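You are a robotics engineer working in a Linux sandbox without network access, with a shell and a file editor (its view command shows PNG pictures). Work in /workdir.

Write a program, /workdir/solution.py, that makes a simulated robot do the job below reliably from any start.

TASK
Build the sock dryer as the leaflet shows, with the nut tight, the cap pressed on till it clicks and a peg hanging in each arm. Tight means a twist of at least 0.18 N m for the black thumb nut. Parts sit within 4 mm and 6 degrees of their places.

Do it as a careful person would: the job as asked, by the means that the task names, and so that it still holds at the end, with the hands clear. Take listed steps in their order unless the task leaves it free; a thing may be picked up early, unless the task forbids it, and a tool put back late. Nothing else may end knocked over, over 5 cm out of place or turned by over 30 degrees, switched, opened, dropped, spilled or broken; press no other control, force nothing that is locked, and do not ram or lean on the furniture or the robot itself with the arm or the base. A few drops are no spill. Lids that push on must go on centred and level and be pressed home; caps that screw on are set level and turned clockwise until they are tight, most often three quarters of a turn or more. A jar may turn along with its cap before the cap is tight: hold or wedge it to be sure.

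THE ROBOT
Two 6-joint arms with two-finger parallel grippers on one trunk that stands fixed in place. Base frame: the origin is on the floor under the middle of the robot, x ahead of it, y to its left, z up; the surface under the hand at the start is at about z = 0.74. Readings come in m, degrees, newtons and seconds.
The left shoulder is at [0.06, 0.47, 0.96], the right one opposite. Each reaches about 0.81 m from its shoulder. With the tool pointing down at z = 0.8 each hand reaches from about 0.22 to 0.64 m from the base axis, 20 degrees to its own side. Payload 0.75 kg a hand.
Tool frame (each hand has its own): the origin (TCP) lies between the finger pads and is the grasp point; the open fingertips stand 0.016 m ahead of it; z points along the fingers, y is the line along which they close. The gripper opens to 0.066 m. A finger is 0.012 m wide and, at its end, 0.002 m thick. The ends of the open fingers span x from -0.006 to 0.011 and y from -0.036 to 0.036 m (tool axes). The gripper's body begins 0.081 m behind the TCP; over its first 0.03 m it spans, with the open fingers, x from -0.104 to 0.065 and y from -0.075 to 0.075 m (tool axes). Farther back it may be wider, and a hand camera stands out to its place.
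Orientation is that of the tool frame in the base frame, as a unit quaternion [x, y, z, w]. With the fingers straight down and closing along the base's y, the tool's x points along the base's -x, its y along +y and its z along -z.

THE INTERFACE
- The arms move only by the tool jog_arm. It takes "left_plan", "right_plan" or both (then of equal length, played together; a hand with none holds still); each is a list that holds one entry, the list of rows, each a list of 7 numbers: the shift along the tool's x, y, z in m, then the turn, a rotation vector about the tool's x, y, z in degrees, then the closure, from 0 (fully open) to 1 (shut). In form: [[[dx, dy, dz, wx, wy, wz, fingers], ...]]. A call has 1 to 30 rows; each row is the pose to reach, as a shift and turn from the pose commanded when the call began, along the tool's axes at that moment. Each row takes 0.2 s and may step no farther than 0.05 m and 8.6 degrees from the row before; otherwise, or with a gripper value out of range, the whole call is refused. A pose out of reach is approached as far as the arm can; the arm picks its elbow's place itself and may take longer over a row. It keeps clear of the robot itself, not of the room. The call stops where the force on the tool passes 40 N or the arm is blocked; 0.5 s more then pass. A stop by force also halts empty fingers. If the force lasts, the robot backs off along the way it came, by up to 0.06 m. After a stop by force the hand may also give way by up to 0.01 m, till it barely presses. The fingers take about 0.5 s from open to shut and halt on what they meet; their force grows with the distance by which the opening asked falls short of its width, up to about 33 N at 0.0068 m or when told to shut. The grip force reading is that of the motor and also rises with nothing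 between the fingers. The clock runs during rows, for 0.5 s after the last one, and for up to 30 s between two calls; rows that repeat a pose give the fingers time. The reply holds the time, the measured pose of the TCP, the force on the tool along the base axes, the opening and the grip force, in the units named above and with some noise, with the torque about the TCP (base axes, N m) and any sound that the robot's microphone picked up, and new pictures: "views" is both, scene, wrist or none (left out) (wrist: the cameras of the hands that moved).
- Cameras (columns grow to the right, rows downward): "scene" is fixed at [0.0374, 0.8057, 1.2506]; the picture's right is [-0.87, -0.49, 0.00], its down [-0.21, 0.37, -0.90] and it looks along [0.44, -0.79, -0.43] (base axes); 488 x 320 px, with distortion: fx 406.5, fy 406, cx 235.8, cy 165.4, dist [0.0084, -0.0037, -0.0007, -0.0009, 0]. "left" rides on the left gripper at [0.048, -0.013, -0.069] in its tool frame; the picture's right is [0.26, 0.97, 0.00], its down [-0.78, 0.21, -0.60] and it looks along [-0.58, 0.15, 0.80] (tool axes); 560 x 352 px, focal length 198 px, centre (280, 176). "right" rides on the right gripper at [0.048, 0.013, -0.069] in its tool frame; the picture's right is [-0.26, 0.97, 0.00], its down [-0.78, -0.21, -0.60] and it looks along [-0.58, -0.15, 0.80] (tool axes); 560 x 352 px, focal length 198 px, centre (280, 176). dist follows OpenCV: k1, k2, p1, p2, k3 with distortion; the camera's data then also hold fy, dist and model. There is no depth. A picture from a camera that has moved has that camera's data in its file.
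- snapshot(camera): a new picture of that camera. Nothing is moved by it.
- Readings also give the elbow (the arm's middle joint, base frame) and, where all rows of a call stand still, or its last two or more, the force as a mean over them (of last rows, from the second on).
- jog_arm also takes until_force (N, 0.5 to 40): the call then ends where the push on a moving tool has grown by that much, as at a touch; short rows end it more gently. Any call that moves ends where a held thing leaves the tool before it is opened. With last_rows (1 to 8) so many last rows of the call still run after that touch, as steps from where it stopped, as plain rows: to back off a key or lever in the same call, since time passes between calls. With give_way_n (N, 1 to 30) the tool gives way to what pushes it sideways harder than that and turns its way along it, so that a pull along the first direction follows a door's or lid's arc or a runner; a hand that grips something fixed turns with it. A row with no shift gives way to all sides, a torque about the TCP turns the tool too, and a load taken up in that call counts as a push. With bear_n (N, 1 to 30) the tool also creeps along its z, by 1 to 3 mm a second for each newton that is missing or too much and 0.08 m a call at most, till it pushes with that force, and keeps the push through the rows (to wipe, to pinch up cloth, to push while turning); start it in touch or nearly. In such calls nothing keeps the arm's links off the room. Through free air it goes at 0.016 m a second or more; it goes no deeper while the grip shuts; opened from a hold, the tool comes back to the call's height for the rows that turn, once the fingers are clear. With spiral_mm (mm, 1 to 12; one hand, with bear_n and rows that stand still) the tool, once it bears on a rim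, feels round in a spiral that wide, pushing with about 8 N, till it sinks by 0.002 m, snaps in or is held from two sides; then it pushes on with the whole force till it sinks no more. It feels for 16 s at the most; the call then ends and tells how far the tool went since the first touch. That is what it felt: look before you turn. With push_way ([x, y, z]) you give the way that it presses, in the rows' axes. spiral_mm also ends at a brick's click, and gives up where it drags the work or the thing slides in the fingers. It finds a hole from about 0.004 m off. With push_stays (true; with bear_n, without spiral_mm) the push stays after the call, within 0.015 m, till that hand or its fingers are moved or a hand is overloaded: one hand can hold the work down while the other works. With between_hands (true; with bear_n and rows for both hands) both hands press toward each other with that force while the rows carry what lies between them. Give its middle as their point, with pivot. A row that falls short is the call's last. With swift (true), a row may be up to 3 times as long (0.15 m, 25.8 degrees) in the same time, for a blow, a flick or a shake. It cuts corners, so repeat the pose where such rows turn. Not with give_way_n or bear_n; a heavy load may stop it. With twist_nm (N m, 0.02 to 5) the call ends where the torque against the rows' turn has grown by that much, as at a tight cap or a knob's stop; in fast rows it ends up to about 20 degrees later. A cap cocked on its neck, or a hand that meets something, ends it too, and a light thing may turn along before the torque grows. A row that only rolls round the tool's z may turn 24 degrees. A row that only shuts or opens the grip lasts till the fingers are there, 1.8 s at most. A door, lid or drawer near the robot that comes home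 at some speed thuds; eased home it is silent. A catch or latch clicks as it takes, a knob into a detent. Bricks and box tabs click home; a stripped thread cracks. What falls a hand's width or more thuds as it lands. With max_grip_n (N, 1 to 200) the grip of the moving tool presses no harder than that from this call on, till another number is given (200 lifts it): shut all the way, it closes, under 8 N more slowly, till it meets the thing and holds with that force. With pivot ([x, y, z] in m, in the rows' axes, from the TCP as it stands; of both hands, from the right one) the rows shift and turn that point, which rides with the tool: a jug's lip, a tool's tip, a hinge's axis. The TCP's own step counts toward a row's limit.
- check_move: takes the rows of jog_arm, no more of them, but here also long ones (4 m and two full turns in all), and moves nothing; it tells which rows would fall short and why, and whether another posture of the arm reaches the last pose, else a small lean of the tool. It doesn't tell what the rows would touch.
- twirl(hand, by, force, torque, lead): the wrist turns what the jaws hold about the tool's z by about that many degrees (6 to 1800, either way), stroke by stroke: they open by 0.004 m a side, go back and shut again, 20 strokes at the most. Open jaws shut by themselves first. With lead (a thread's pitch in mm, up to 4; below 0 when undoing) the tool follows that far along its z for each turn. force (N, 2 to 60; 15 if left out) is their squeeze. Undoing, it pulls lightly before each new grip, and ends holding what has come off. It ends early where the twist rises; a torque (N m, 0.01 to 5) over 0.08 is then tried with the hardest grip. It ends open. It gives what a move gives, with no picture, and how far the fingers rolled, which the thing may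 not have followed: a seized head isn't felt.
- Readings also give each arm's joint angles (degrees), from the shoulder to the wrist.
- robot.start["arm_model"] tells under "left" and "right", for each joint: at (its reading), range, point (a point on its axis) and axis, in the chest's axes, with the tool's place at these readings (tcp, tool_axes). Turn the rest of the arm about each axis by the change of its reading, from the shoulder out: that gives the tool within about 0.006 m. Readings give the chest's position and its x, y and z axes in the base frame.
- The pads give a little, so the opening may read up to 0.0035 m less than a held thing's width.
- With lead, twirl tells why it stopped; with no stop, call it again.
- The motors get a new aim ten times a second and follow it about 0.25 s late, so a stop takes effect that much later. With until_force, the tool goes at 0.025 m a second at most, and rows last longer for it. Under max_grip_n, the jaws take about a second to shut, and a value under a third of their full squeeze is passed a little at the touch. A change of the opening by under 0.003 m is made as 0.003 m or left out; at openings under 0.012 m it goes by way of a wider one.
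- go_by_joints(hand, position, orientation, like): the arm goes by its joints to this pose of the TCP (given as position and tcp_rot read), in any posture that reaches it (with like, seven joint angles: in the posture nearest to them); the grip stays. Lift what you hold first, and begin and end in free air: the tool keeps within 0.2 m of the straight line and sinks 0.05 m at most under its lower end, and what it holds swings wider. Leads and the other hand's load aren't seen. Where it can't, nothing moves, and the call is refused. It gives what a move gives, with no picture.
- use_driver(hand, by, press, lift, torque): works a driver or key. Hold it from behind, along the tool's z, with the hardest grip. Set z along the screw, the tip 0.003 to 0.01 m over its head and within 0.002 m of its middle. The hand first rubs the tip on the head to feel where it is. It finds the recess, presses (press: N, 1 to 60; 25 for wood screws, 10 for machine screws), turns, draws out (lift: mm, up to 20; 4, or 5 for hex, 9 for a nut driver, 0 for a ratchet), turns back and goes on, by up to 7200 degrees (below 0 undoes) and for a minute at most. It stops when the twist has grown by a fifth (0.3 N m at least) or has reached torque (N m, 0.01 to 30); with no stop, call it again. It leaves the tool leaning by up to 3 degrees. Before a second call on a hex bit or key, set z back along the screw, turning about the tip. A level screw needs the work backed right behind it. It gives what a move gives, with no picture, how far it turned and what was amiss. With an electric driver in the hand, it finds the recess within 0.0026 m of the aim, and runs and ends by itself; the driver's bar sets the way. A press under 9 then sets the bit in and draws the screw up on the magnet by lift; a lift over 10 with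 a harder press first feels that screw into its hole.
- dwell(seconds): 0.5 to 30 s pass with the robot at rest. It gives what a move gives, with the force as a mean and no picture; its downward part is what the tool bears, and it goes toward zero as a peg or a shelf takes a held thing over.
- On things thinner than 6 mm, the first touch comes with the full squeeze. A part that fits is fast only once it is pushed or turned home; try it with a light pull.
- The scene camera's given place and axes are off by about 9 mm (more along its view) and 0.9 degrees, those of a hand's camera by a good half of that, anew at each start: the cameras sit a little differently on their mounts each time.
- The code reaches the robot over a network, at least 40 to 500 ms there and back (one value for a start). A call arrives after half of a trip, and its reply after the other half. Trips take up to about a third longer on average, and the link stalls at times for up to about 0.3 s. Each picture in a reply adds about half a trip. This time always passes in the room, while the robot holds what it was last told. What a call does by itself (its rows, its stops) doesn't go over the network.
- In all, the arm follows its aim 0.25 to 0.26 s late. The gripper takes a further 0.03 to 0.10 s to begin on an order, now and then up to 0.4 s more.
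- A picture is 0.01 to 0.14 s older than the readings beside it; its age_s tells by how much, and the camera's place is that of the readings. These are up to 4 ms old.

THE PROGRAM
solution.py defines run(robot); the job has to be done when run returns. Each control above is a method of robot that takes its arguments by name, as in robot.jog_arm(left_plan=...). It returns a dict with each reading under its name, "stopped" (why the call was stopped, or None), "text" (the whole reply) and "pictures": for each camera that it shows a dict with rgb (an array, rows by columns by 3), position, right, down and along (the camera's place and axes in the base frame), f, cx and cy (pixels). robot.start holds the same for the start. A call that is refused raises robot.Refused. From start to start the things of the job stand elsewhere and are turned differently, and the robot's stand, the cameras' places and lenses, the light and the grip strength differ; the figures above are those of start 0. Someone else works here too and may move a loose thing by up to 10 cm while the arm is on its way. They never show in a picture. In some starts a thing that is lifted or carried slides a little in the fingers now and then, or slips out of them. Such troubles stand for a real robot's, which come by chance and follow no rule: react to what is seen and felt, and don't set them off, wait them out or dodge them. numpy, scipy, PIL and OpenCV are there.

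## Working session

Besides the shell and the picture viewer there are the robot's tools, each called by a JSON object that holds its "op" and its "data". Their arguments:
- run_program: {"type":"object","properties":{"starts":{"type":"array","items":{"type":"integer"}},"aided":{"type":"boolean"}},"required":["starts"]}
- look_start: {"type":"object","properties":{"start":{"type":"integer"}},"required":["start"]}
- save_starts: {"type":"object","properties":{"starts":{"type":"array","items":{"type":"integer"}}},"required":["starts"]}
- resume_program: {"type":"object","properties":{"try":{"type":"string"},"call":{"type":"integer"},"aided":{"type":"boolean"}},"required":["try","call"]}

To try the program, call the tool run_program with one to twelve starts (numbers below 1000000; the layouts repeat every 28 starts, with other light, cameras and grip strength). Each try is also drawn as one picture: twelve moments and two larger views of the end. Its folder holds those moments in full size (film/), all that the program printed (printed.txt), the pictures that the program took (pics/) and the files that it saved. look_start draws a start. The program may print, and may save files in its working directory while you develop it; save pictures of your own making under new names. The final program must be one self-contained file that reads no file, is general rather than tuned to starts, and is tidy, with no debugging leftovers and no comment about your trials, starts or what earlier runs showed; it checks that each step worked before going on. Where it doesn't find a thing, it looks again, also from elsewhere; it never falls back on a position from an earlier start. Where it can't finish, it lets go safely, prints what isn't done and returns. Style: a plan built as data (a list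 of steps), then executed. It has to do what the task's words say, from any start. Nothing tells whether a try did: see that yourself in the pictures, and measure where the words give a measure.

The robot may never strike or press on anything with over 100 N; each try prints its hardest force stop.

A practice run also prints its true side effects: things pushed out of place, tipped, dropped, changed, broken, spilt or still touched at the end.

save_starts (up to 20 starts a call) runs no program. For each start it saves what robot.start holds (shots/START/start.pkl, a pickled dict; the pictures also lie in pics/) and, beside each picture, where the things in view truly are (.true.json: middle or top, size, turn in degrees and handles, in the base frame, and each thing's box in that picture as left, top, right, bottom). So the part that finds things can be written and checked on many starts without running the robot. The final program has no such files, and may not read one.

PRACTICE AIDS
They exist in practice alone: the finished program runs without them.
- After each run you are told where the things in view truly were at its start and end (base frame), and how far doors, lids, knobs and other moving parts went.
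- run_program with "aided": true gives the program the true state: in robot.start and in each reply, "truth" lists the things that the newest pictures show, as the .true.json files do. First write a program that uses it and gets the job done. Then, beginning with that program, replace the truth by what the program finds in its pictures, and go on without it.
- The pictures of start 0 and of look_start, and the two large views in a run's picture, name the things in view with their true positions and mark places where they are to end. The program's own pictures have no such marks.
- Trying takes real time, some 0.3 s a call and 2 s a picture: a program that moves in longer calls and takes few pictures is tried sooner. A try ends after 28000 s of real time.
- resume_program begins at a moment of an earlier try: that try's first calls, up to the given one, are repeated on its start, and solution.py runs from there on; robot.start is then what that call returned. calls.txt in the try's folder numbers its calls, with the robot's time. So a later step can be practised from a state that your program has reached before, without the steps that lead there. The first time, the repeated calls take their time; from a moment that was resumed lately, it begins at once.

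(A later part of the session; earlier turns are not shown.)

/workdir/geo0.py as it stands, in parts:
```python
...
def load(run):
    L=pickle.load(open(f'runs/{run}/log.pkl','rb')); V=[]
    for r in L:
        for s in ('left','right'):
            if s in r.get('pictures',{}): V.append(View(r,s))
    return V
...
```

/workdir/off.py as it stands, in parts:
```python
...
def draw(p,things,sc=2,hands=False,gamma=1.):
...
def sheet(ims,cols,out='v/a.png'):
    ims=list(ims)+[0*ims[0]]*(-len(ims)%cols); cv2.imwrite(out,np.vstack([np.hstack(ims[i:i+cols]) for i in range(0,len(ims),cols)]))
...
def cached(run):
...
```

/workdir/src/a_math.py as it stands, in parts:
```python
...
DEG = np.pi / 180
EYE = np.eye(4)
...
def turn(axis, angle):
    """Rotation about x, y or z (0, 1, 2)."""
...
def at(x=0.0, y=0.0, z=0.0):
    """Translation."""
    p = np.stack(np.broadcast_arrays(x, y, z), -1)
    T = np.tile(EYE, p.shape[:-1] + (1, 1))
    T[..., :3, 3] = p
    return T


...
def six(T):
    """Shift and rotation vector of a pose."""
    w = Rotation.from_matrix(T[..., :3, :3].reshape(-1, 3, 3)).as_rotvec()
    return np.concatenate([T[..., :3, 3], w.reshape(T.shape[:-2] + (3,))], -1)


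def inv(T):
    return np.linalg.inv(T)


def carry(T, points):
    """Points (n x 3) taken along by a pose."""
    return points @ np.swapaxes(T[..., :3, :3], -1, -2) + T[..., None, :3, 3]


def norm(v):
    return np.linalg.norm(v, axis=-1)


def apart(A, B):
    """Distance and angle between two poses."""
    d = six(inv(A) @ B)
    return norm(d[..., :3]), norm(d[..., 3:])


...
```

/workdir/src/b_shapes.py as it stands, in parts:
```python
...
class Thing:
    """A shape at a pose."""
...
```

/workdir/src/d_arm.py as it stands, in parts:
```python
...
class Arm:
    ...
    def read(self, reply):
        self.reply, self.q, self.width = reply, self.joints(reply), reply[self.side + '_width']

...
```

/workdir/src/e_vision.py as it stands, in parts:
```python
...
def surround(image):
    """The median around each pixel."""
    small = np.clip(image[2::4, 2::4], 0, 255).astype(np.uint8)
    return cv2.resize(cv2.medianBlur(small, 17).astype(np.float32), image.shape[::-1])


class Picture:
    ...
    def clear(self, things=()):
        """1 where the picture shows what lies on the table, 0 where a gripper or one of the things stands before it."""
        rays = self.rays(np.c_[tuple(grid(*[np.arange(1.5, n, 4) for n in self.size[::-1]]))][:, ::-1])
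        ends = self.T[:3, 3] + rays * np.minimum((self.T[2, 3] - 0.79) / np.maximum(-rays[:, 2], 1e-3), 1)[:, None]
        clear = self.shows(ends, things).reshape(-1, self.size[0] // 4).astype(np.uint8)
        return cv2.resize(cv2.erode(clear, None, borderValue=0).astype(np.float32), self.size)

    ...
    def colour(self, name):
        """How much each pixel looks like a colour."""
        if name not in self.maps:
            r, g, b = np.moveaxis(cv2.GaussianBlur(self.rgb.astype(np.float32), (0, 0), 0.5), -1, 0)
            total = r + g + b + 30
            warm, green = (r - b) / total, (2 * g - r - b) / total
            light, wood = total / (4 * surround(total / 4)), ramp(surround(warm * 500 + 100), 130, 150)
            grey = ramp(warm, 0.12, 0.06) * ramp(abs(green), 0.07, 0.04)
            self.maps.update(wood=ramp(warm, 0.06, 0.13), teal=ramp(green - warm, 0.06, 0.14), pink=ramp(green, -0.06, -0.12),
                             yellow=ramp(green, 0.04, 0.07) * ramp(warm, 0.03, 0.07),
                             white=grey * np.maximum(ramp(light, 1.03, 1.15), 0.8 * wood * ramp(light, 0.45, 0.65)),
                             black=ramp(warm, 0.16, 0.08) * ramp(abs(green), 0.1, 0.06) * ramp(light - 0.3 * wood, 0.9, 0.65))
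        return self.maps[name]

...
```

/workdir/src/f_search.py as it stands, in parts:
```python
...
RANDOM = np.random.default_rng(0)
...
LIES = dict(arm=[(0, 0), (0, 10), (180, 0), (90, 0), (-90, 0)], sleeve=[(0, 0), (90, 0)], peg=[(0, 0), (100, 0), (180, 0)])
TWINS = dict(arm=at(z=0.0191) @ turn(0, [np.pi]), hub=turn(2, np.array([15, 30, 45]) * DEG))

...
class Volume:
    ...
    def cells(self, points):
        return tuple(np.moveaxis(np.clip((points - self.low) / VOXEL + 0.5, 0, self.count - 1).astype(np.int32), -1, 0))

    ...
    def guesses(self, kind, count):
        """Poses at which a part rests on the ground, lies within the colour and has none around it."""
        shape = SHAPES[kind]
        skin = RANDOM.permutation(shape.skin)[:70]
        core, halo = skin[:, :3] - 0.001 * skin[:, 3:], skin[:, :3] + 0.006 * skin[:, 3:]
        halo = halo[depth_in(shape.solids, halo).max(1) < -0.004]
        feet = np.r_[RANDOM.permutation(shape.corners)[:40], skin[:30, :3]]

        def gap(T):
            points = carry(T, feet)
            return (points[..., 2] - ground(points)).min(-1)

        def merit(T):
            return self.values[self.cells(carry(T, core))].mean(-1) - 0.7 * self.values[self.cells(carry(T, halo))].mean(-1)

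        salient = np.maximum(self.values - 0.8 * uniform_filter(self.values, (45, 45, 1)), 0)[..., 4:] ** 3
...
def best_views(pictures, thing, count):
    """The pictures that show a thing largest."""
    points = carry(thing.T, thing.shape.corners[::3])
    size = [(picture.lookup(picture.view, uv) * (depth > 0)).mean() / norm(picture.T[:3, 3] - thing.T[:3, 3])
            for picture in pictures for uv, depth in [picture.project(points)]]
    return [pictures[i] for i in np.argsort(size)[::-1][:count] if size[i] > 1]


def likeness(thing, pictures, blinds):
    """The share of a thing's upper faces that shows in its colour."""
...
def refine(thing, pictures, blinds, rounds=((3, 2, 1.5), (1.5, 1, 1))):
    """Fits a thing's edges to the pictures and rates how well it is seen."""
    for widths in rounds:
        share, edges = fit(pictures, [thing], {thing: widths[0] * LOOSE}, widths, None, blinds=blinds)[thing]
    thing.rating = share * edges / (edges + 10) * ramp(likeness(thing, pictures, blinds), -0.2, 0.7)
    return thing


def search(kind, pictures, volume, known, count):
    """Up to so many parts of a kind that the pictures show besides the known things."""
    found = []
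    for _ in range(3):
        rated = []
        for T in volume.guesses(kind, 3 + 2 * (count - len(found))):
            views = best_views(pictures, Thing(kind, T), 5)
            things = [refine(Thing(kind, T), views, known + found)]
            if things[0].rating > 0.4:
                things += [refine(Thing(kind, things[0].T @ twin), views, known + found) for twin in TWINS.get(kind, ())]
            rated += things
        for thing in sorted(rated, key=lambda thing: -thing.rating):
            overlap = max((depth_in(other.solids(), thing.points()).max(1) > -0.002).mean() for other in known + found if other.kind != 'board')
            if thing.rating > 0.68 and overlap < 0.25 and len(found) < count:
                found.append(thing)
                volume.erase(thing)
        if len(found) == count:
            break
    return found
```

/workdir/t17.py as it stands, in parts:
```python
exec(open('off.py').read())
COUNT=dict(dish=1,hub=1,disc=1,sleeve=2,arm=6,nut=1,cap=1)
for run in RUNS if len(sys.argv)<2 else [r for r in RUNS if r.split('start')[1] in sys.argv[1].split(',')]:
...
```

View /workdir/v/a.png

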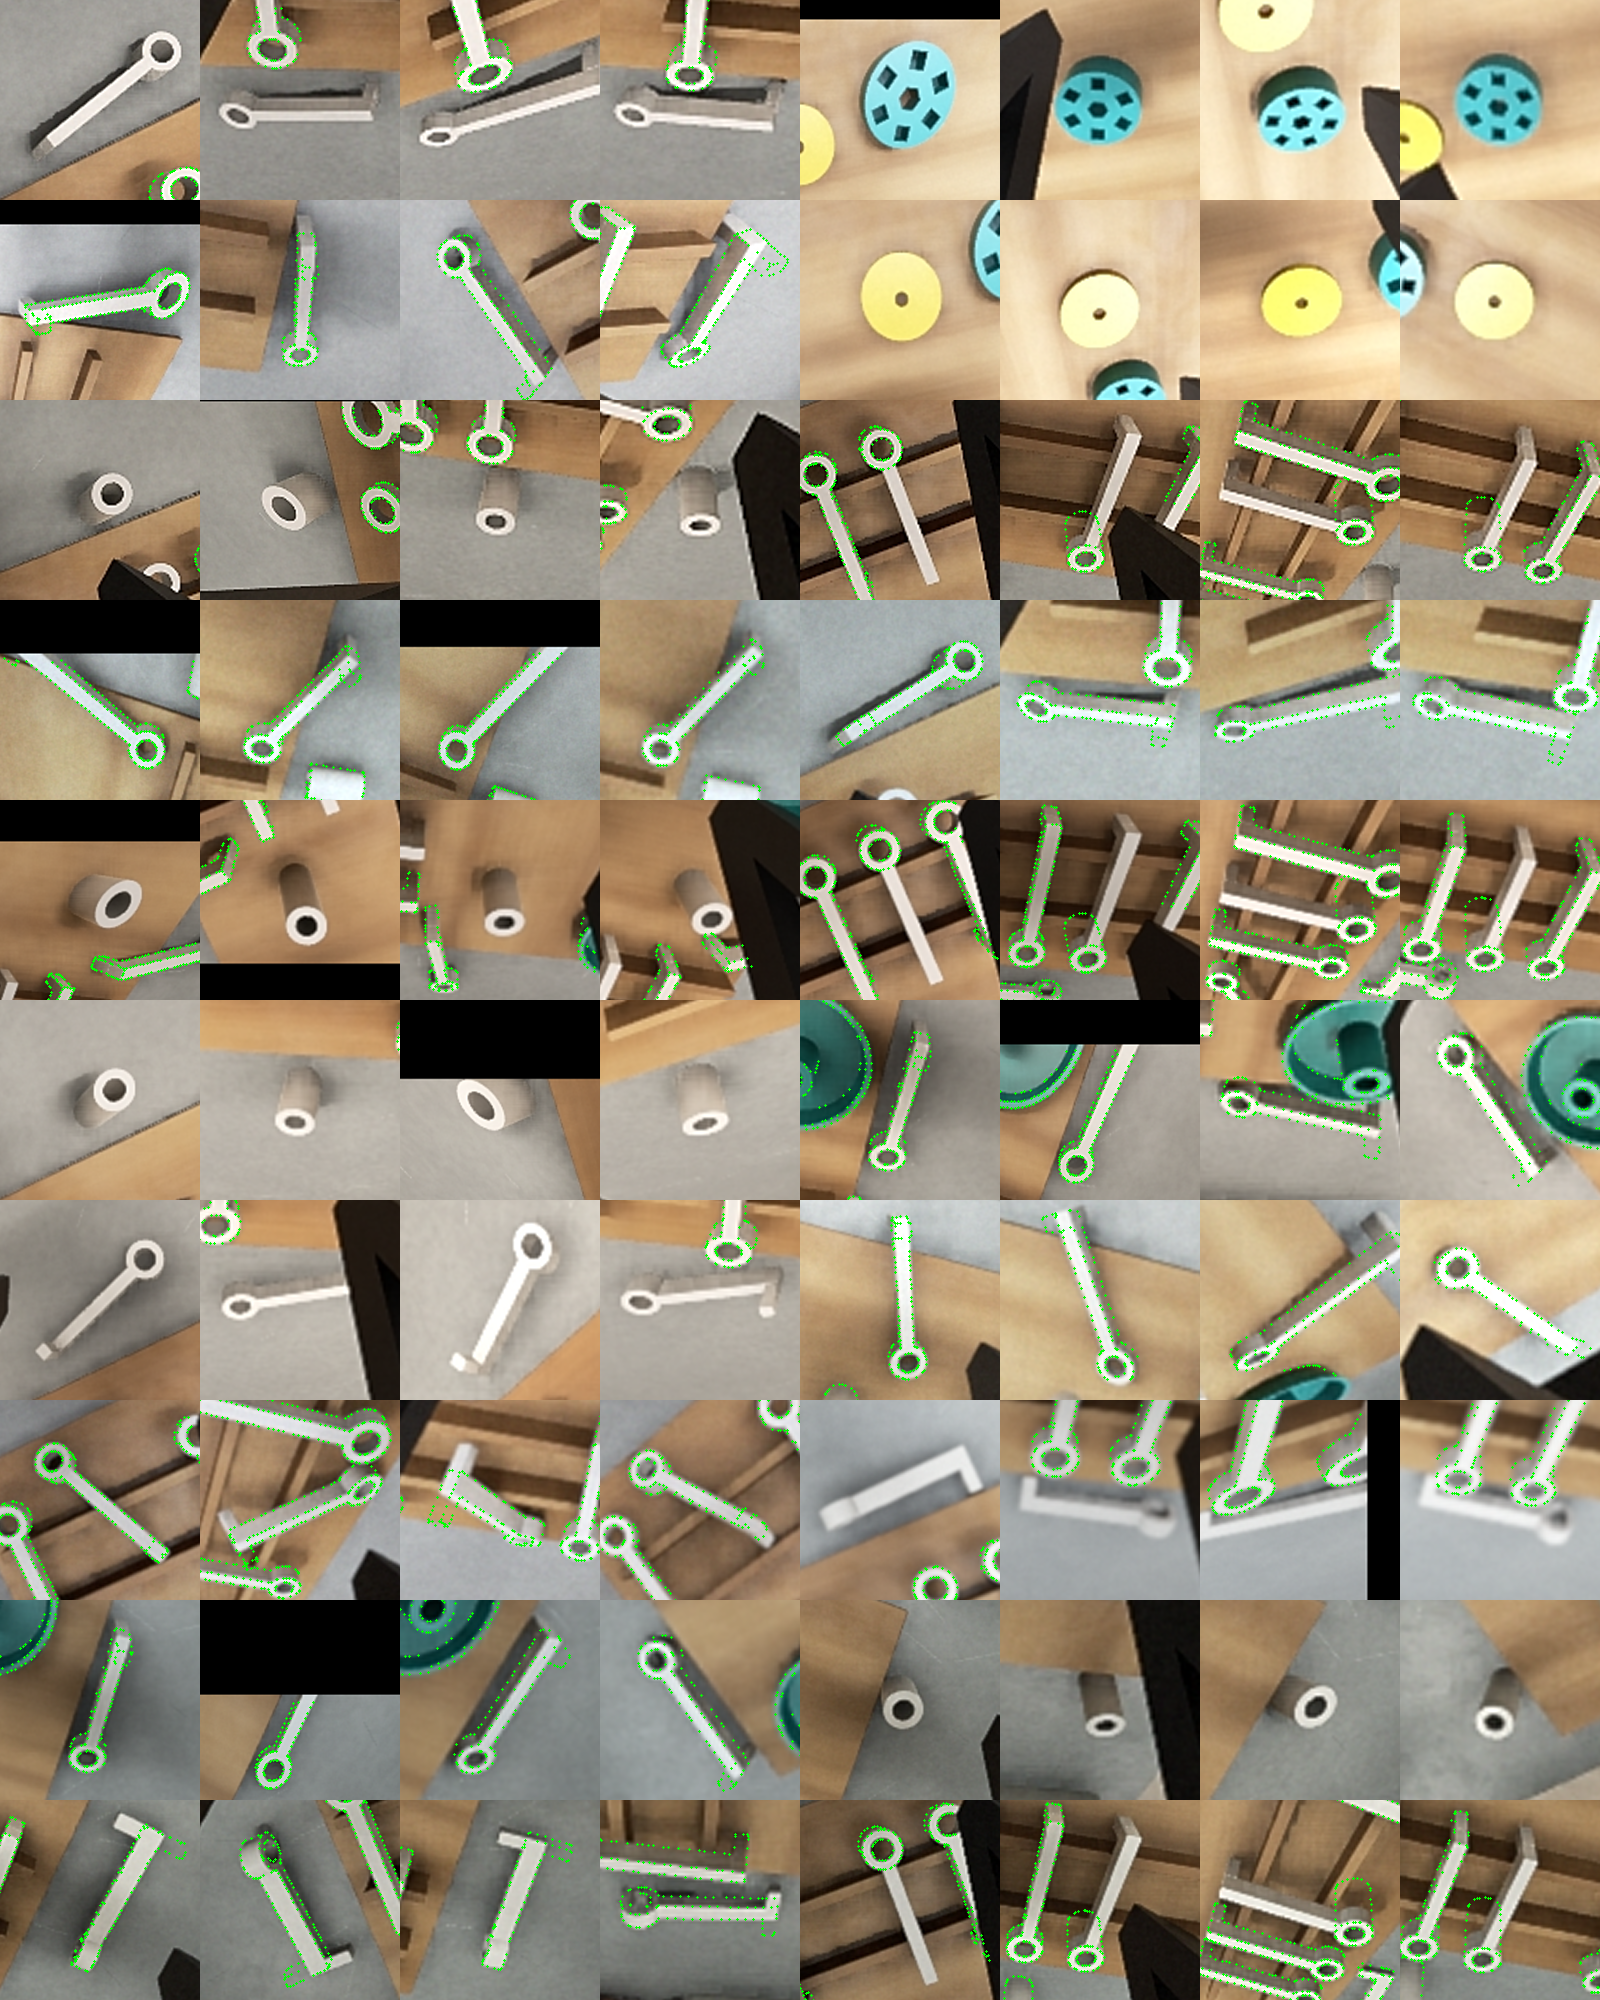

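```bash
cd /workdir && cat > t19.py <<'E'
exec(open('off.py').read())
for run in ['012_start11','012_start25','012_start27','012_start23','012_start7']:
    A,P,T,lay,L,fixed,parts=cached(run)
    P=[p for p in P if p.tag[0]=='n' and p.tag not in ('n8',) and not(p.arm.side=='right' and p.tag=='n6') or p.tag in('h0','h2')]
    K=[Thing(k,t) for k,t in pickle.load(open(f'runs/{run}/found.pkl','rb'))]
    for p in P: p.view=p.clear(K[:8])
    for f in K:
        if f.kind=='arm':
            v=best_views(P,f,5); o=[]
            for tw in (EYE,TWINS['arm'][0]):
                t=refine(Thing('arm',f.T@tw),v,K[:8]); r=fit(v,[t],{t:LOOSE},(1,),None,blinds=K[:8])[t]
                d=min(norm((L@inv(lay)@at(*u['centre']))[:3,3]-t.T[:3,3]) for u in T)
                o.append(f'{r[0]:.2f} {r[1]:.0f} {likeness(t,v,K[:8]):.2f} d={d*1000:.0f} move {apart(t.T,f.T@tw)[1]/DEG:.0f}')
            print(run,o)
A,P,T,lay,L,fixed,parts=cached('011_start20')
R=[p for p in P if p.arm.side=='right'][:6]
A,P2,T,lay,L2,fixed2,parts=cached('012_start26')
sheet([draw(p,fixed,1) for p in R]+[cv2.cvtColor((p.colour('wood')*255).astype(np.uint8),cv2.COLOR_GRAY2BGR) for p in R]+[draw(p,fixed2,1) for p in P2 if p.arm.side=='right'][:9],3)
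E
python3 t19.py
```

```text
012_start11 ['0.98 576 0.98 d=0 move 0', '0.86 589 0.95 d=19 move 0']
012_start11 ['0.96 580 0.99 d=0 move 0', '0.86 597 0.93 d=19 move 1']
012_start11 ['0.94 556 0.98 d=1 move 0', '0.84 571 0.94 d=19 move 1']
012_start11 ['0.91 558 0.99 d=0 move 0', '0.82 575 0.93 d=19 move 0']
012_start11 ['0.85 562 0.95 d=19 move 0', '0.93 553 0.99 d=1 move 0']
012_start11 ['0.79 540 0.90 d=18 move 0', '0.91 520 0.97 d=1 move 1']
012_start25 ['0.96 598 0.99 d=0 move 0', '0.88 608 0.94 d=19 move 0']
012_start25 ['0.95 609 0.99 d=0 move 0', '0.84 625 0.96 d=19 move 0']
012_start25 ['0.89 561 0.97 d=1 move 0', '0.86 563 0.92 d=19 move 0']
012_start25 ['0.88 478 0.99 d=0 move 0', '0.79 485 0.96 d=19 move 0']
012_start25 ['0.80 542 0.94 d=18 move 0', '0.93 529 0.98 d=1 move 0']
012_start25 ['0.89 522 0.98 d=1 move 1', '0.75 525 0.93 d=19 move 0']
012_start27 ['0.97 563 0.99 d=0 move 0', '0.86 579 0.98 d=19 move 0']
012_start27 ['0.89 538 0.99 d=1 move 0', '0.81 564 0.95 d=19 move 0']
012_start27 ['0.87 501 0.99 d=2 move 0', '0.76 491 0.90 d=18 move 5']
012_start27 ['0.85 526 0.99 d=0 move 0', '0.79 533 0.92 d=19 move 0']
012_start27 ['0.94 568 0.99 d=2 move 0', '0.84 604 0.92 d=19 move 0']
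012_start27 ['0.82 523 0.94 d=18 move 0', '0.87 515 0.97 d=1 move 1']
012_start23 ['0.94 453 0.97 d=0 move 0', '0.84 453 0.95 d=19 move 1']
012_start23 ['0.94 563 0.98 d=0 move 1', '0.88 571 0.95 d=19 move 0']
012_start23 ['0.94 510 0.98 d=0 move 0', '0.86 507 0.94 d=19 move 1']
012_start23 ['0.91 594 0.99 d=0 move 0', '0.80 595 0.95 d=19 move 0']
012_start23 ['0.88 540 0.99 d=0 move 0', '0.80 548 0.93 d=19 move 1']
012_start23 ['0.76 549 0.95 d=19 move 4', '0.88 530 0.99 d=1 move 4']
012_start7 ['0.96 630 0.98 d=0 move 0', '0.87 639 0.93 d=19 move 0']
012_start7 ['0.95 599 0.99 d=0 move 0', '0.86 607 0.96 d=19 move 0']
012_start7 ['0.93 587 0.99 d=0 move 0', '0.83 590 0.94 d=19 move 1']
012_start7 ['0.84 444 0.99 d=1 move 2', '0.74 439 0.91 d=19 move 3']
012_start7 ['0.71 557 0.91 d=19 move 0', '0.86 575 0.99 d=1 move 3']
```

View /workdir/v/a.png

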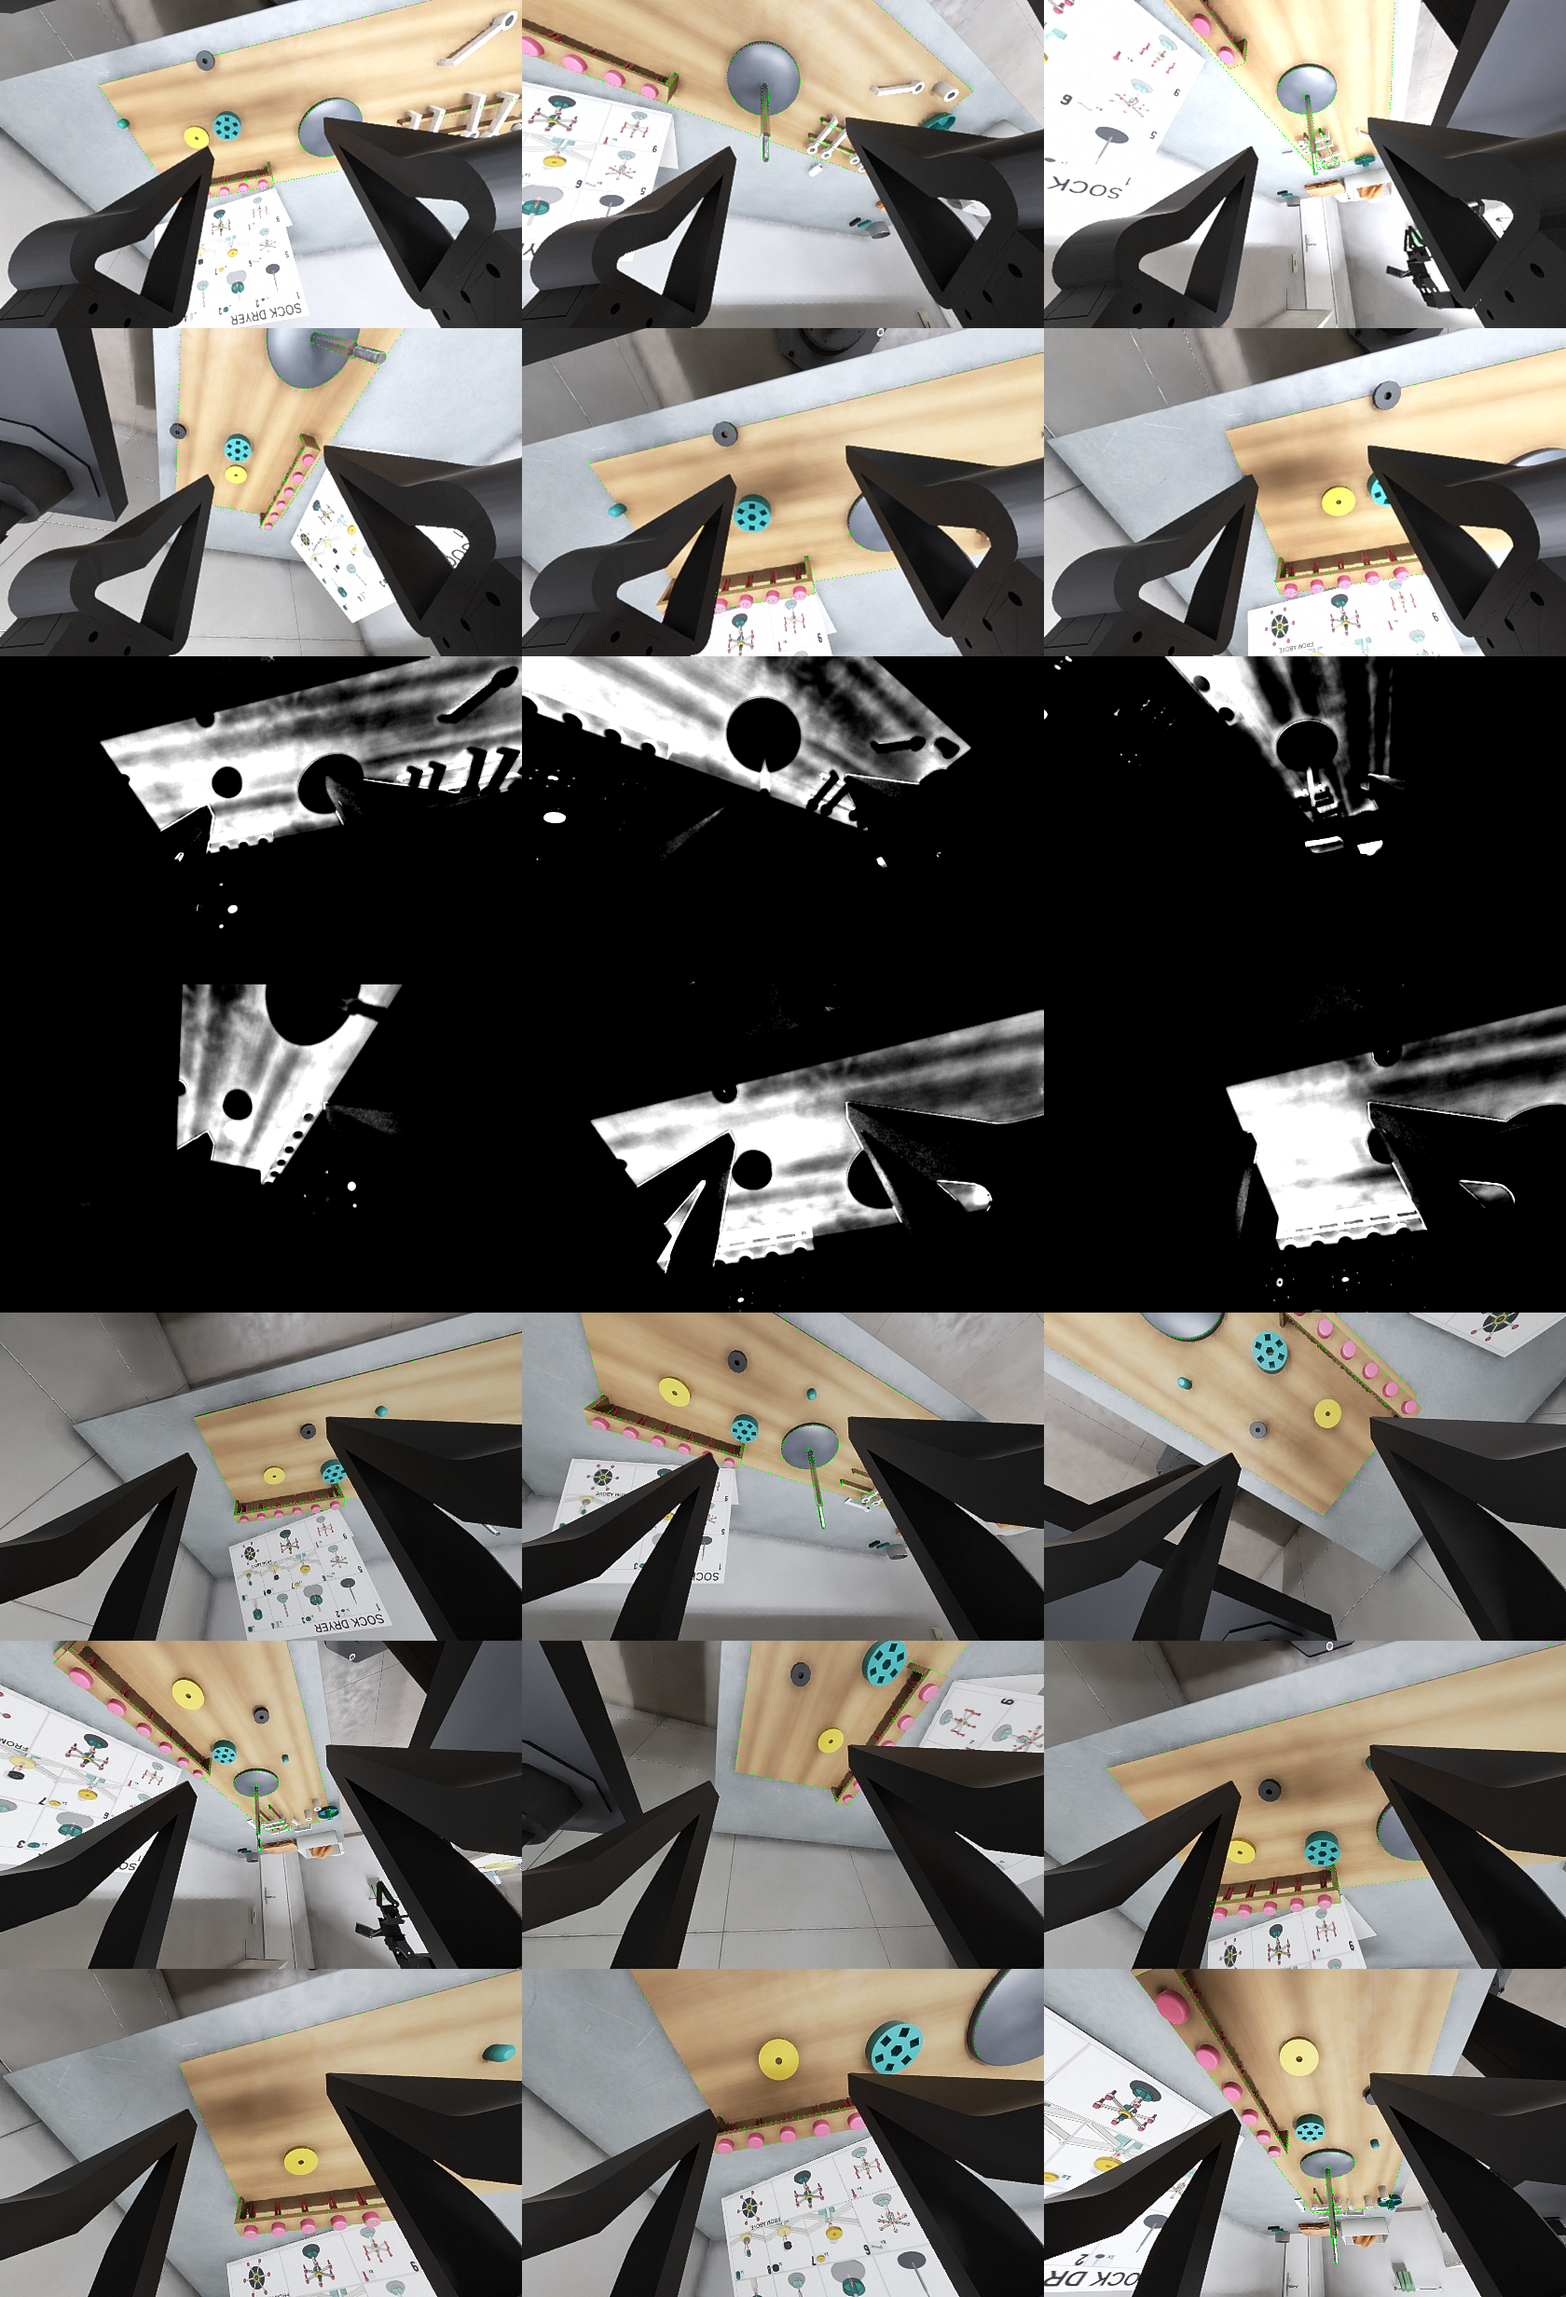

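```bash
cd /workdir && python3 - <<'E'
s=open('src/e_vision.py').read()
s=s.replace("""            r, g, b = np.moveaxis(cv2.GaussianBlur(self.rgb.astype(np.float32), (0, 0), 0.5), -1, 0)
""","""            r, g, b = np.moveaxis(self.tones * (1 + 0.8 * (self.tones / 255) ** 5), -1, 0)
""").replace("total / (4 * surround(total / 4))","total / (6 * surround(total / 6) + 3)")
open('src/e_vision.py','w').write(s)
s=open('src/f_search.py').read()
s=s.replace("arm=at(z=0.0191) @ turn(0, [np.pi])","arm=at(z=0.0096) @ turn(0, np.array([90, 180, 270]) * DEG) @ at(z=-0.0096)")
s=s.replace("""        skin = RANDOM.permutation(shape.skin)[:70]
""","""        share = 1 + 3 * abs(shape.skin[:, 5]) * (kind == 'sleeve')
        skin = RANDOM.choice(shape.skin, min(80, len(share)), replace=False, p=share / share.sum())
""")
s=s.replace("""            return self.values[self.cells(carry(T, core))].mean(-1) - 0.7 * self.values[self.cells(carry(T, halo))].mean(-1)
""","""            lit = 0.15 + np.maximum(T[..., 2, :3] @ skin[:, 3:].T, 0)
            return np.average(self.values[self.cells(carry(T, core))], -1, lit) - 0.7 * self.values[self.cells(carry(T, halo))].mean(-1)
""")
s=s.replace("""            things = [refine(Thing(kind, T), views, known + found)]
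            if things[0].rating > 0.4:
                things += [refine(Thing(kind, things[0].T @ twin), views, known + found) for twin in TWINS.get(kind, ())]
            rated += things
""","""            rated.append(best_twin(refine(Thing(kind, T), views, known + found), views, known + found))
""")
s=s.replace("def search(",'''def best_twin(thing, pictures, blinds):
    while thing.rating > 0.45:
        best = max((refine(Thing(thing.kind, thing.T @ twin), pictures, blinds) for twin in TWINS.get(thing.kind, [EYE])), key=lambda twin: twin.rating)
        if best.rating < thing.rating + 0.015:
            break
        thing = best
    return thing


def search(''')
s=s.replace("thing.rating > 0.68","thing.rating > 0.74")
open('src/f_search.py','w').write(s)
s=open('t17.py').read()
s=s.replace("sleeve=2,arm=6","arm=6,sleeve=2")
open('t17.py','w').write(s)
E
rm runs/*/cal.pkl; export OMP_NUM_THREADS=1 OPENBLAS_NUM_THREADS=1; (python3 t17.py 0,19,20,7,10,11 > o1.txt &  python3 t17.py 13,16,22,23,25,26,27 >o2.txt; wait); cat o1.txt o2.txt
```

```text
011_start0 13 dish:0.94/0 hub:0.96/1 disc:0.95/- arm:0.92/1 arm:0.92/0 arm:0.85/2 arm:0.96/0 arm:0.94/0 arm:0.82/2 sleeve:0.88/1 sleeve:0.87/0 nut:0.92/- cap:0.90/-
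011_start19 12 dish:0.89/0 hub:0.96/0 disc:0.93/1 arm:0.94/0 arm:0.90/0 arm:0.88/0 arm:0.82/2 arm:0.81/1 arm:0.91/1 sleeve:0.93/0 sleeve:0.89/0 nut:0.91/- cap:0.85/-
011_start20 14 dish:0.89/1 hub:0.76/1 MISSING 1 disc arm:0.97/0 arm:0.94/0 arm:0.93/1 arm:0.93/0 arm:0.92/0 arm:0.90/1 sleeve:0.87/0 sleeve:0.77/1 nut:0.81/0 MISSING 1 cap
012_start10 13 dish:0.88/0 hub:0.94/1 disc:0.87/- arm:0.95/1 arm:0.93/0 arm:0.86/2 arm:0.95/1 MISSING 2 arm sleeve:0.86/1 sleeve:0.83/106 nut:0.92/- cap:0.84/-
012_start11 13 dish:0.93/0 hub:0.95/0 disc:0.96/0 arm:0.95/0 arm:0.93/1 arm:0.91/1 arm:0.89/0 arm:0.96/0 arm:0.90/1 sleeve:0.88/0 sleeve:0.78/1 nut:0.90/- cap:0.90/-
012_start7 12 dish:0.92/1 hub:0.97/1 disc:0.96/- arm:0.95/0 arm:0.94/0 arm:0.91/0 arm:0.90/0 arm:0.85/1 arm:0.84/2 sleeve:0.92/1 sleeve:0.91/0 nut:0.94/- cap:0.78/-
012_start13 14 dish:0.89/0 hub:0.98/0 disc:0.96/0 arm:0.91/0 arm:0.77/1 arm:0.97/1 arm:0.91/1 arm:0.85/0 MISSING 1 arm sleeve:0.85/161 sleeve:0.81/0 nut:0.82/- cap:0.91/-
012_start16 13 dish:0.82/1 hub:0.93/0 disc:0.88/- arm:0.96/0 arm:0.95/0 arm:0.94/0 arm:0.94/0 arm:0.85/1 arm:0.91/0 sleeve:0.89/0 sleeve:0.81/1 nut:0.80/- cap:0.78/-
012_start22 13 dish:0.89/0 hub:0.95/0 disc:0.96/- arm:0.94/1 arm:0.92/0 arm:0.91/0 arm:0.86/1 arm:0.83/2 arm:0.88/1 sleeve:0.87/1 sleeve:0.81/0 nut:0.92/- cap:0.84/-
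012_start23 17 dish:0.86/0 hub:0.97/0 disc:0.90/1 arm:0.92/0 arm:0.89/0 arm:0.86/0 arm:0.84/2 arm:0.90/0 arm:0.93/0 sleeve:0.85/1 sleeve:0.74/1 nut:0.93/- cap:0.85/-
012_start25 13 dish:0.88/0 hub:0.97/1 disc:0.95/- arm:0.94/0 arm:0.94/0 arm:0.90/1 arm:0.88/1 arm:0.87/0 arm:0.87/1 sleeve:0.89/1 sleeve:0.86/0 nut:0.92/- MISSING 1 cap
012_start26 14 dish:0.81/0 hub:0.90/0 disc:0.93/- arm:0.89/0 arm:0.89/1 arm:0.88/2 arm:0.85/0 arm:0.81/1 MISSING 1 arm sleeve:0.84/0 sleeve:0.75/0 nut:0.89/- cap:0.81/-
012_start27 10 dish:0.91/0 hub:0.96/1 disc:0.94/- arm:0.96/0 arm:0.92/2 arm:0.89/1 arm:0.87/0 arm:0.86/2 arm:0.85/1 sleeve:0.90/0 sleeve:0.88/0 nut:0.94/- cap:0.88/-
```

```bash
cd /workdir && cat > t20.py <<'E'
exec(open('off.py').read())
for s in range(30):
    st=pickle.load(open(f'shots/{s}/start.pkl','rb'))
    print(s,[{k:(np.round(v,3).tolist() if k!='model' else v) for k,v in st['pictures'][c].items() if k not in('rgb','position','right','down','along','age_s')} for c in('left','right')],st['pictures']['left']['rgb'].shape) if s in(0,7,20,26) or len(st['pictures']['left'])!=len(pickle.load(open(f'shots/0/start.pkl','rb'))['pictures']['left']) else 0
for run in ['011_start20','012_start26']:
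    A,P,T,lay,L,fixed,parts=cached(run)
    for p in P:
        if p.arm.side=='right':
            r=fit([p],fixed+parts,widths=(1,),play=CAMERA_PLAY); print(run,p.tag,np.round(six(inv(p.guess)@p.T)/np.r_[[.001]*3,[DEG]*3],1),{t.kind:round(float(v[0]),2) for t,v in r.items() if v[1]>20})
    print(A['right'].errors)
A,P,T,lay,L,fixed,parts=cached('011_start20')
sheet([draw(p,fixed+parts,2) for p in P if p.arm.side=='right' and p.tag in('n0','n2','n3','n5')],2)
E
python3 t20.py
```

```text
0 [{'f': 197.7, 'cx': 280.0, 'cy': 176.0}, {'f': 197.7, 'cx': 280.0, 'cy': 176.0}] (352, 560, 3)
7 [{'f': 197.7, 'cx': 280.0, 'cy': 176.0}, {'f': 197.7, 'cx': 280.0, 'cy': 176.0}] (352, 560, 3)
20 [{'f': 197.7, 'cx': 280.0, 'cy': 176.0}, {'f': 197.7, 'cx': 280.0, 'cy': 176.0}] (352, 560, 3)
26 [{'f': 197.7, 'cx': 280.0, 'cy': 176.0}, {'f': 197.7, 'cx': 280.0, 'cy': 176.0}] (352, 560, 3)
011_start20 h0 [-0.4  0.6  0.   0.   0.2  0. ] {'board': 0.84, 'mast': 0.92, 'hub': 0.91, 'peg': 0.81, 'arm': 0.9, 'disc': 1.0, 'nut': 0.96}
011_start20 h1 [-0.1 -0.1  0.3 -0.   0.1  0.1] {'board': 0.95, 'mast': 0.78, 'sleeve': 0.98, 'peg': 0.78, 'arm': 0.98}
011_start20 h3 [ 0.5 -1.3 -0.5 -0.1 -0.  -0.1] {'board': 0.76, 'mast': 0.7, 'peg': 0.35, 'arm': 0.67}
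011_start20 h4 [ 0.5 -0.5 -0.   0.1 -0.1 -0.1] {'board': 0.83, 'mast': 0.89, 'hub': 0.98, 'peg': 1.0, 'disc': 1.0, 'nut': 1.0}
011_start20 n0 [ 0.3  0.7 -0.1  0.   0.1  0.1] {'board': 0.93, 'mast': 0.91, 'hub': 0.99, 'peg': 0.67, 'nut': 0.94}
011_start20 n1 [-0.2 -0.5 -0.2 -0.1 -0.1 -0. ] {'board': 0.9, 'hub': 1.0, 'peg': 0.91, 'disc': 1.0, 'nut': 0.98}
011_start20 n2 [-1.6 -0.4  0.2  0.   0.2 -0.1] {'board': 0.97, 'mast': 0.54, 'hub': 0.98, 'peg': 0.95, 'disc': 1.0}
011_start20 n3 [-2.4  4.3  0.3  0.5  0.4  0.1] {'board': 0.59, 'mast': 0.43, 'sleeve': 0.5, 'hub': 0.2, 'peg': 0.21, 'arm': 0.76, 'disc': 0.3, 'nut': 0.38}
011_start20 n4 [ 2.9  4.1 -1.6  0.3 -0.4  0.6] {'board': 0.27, 'mast': 0.28, 'hub': 0.49, 'peg': 0.88, 'arm': 0.21, 'disc': 0.54, 'nut': 0.11}
011_start20 n5 [ 0.  -2.2 -2.5 -0.4 -0.  -0.2] {'board': 0.87, 'mast': 0.76, 'sleeve': 0.74, 'peg': 0.85, 'arm': 0.83}
011_start20 n6 [-0.3 -1.2  0.3 -0.2 -0.3 -0.2] {'board': 0.4, 'mast': 0.67, 'sleeve': 0.61, 'hub': 0.19, 'peg': 0.28, 'arm': 0.31, 'disc': 0.11}
[ 0.013 -0.033  0.004  0.003  0.012 -0.009 -0.    -0.013 -0.003  0.042 -0.016 -0.059  0.    -0.    -0.     0.     0.007  0.    -0.001 -0.003 -0.006 -0.    -0.008 -0.007]
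012_start26 h0 [ 1.9  0.3 -0.3  0.1 -0.3  0.2] {'board': 0.94, 'hub': 0.99, 'peg': 0.79}
012_start26 h1 [-0.8 -1.  -0.5 -0.2  0.1 -0.2] {'board': 0.95, 'mast': 0.87, 'hub': 0.99, 'peg': 0.85, 'arm': 0.87}
012_start26 h2 [ 1.  -2.7 -0.5 -0.3 -0.1 -0.2] {'board': 0.92, 'mast': 0.39, 'hub': 0.99, 'peg': 0.88}
012_start26 h3 [ 0.9  0.5  0.1 -0.  -0.  -0. ] {'board': 0.91, 'mast': 0.91, 'dish': 0.89, 'sleeve': 1.0, 'hub': 0.91, 'arm': 0.91, 'peg': 0.83}
012_start26 h4 [ 0.5  1.4  0.5  0.  -0.1 -0.1] {'board': 0.97, 'hub': 1.0, 'peg': 0.88}
012_start26 n0 [-0.4 -0.2  0.1  0.1 -0.   0.1] {'board': 0.94, 'mast': 0.91, 'hub': 1.0, 'peg': 0.87}
012_start26 n1 [ 0.8  1.3 -1.3  0.4 -0.2  0.1] {'board': 0.97, 'peg': 0.94}
012_start26 n2 [-0.2 -0.3  0.8 -0.1 -0.1 -0. ] {'board': 0.99, 'mast': 0.59, 'hub': 0.99, 'peg': 0.94}
012_start26 n3 [-0.6 -0.   0.3 -0.   0.1  0. ] {'board': 0.89, 'mast': 0.71, 'dish': 0.8, 'sleeve': 0.94, 'hub': 0.93, 'arm': 0.78, 'peg': 0.71}
012_start26 n4 [ 0.1  0.3 -0.6  0.2  0.1 -0.2] {'board': 0.91, 'mast': 0.83, 'hub': 0.96, 'peg': 0.97}
012_start26 n5 [ 1.   0.   0.4 -0.1 -0.1 -0.1] {'board': 0.92, 'mast': 0.84, 'dish': 0.87, 'sleeve': 0.81, 'hub': 0.58, 'peg': 0.49, 'arm': 0.96}
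012_start26 n6 [-3.5  2.4 -0.2  0.3  0.5  0.7] {'board': 0.56, 'mast': 0.65, 'dish': 0.94, 'sleeve': 0.4, 'hub': 0.29, 'arm': 0.58}
[-0.034  0.001 -0.001 -0.005 -0.001  0.006  0.     0.005  0.002 -0.017 -0.046 -0.006  0.    -0.    -0.006 -0.002 -0.012  0.     0.003  0.003  0.004 -0.001 -0.008 -0.007]
```

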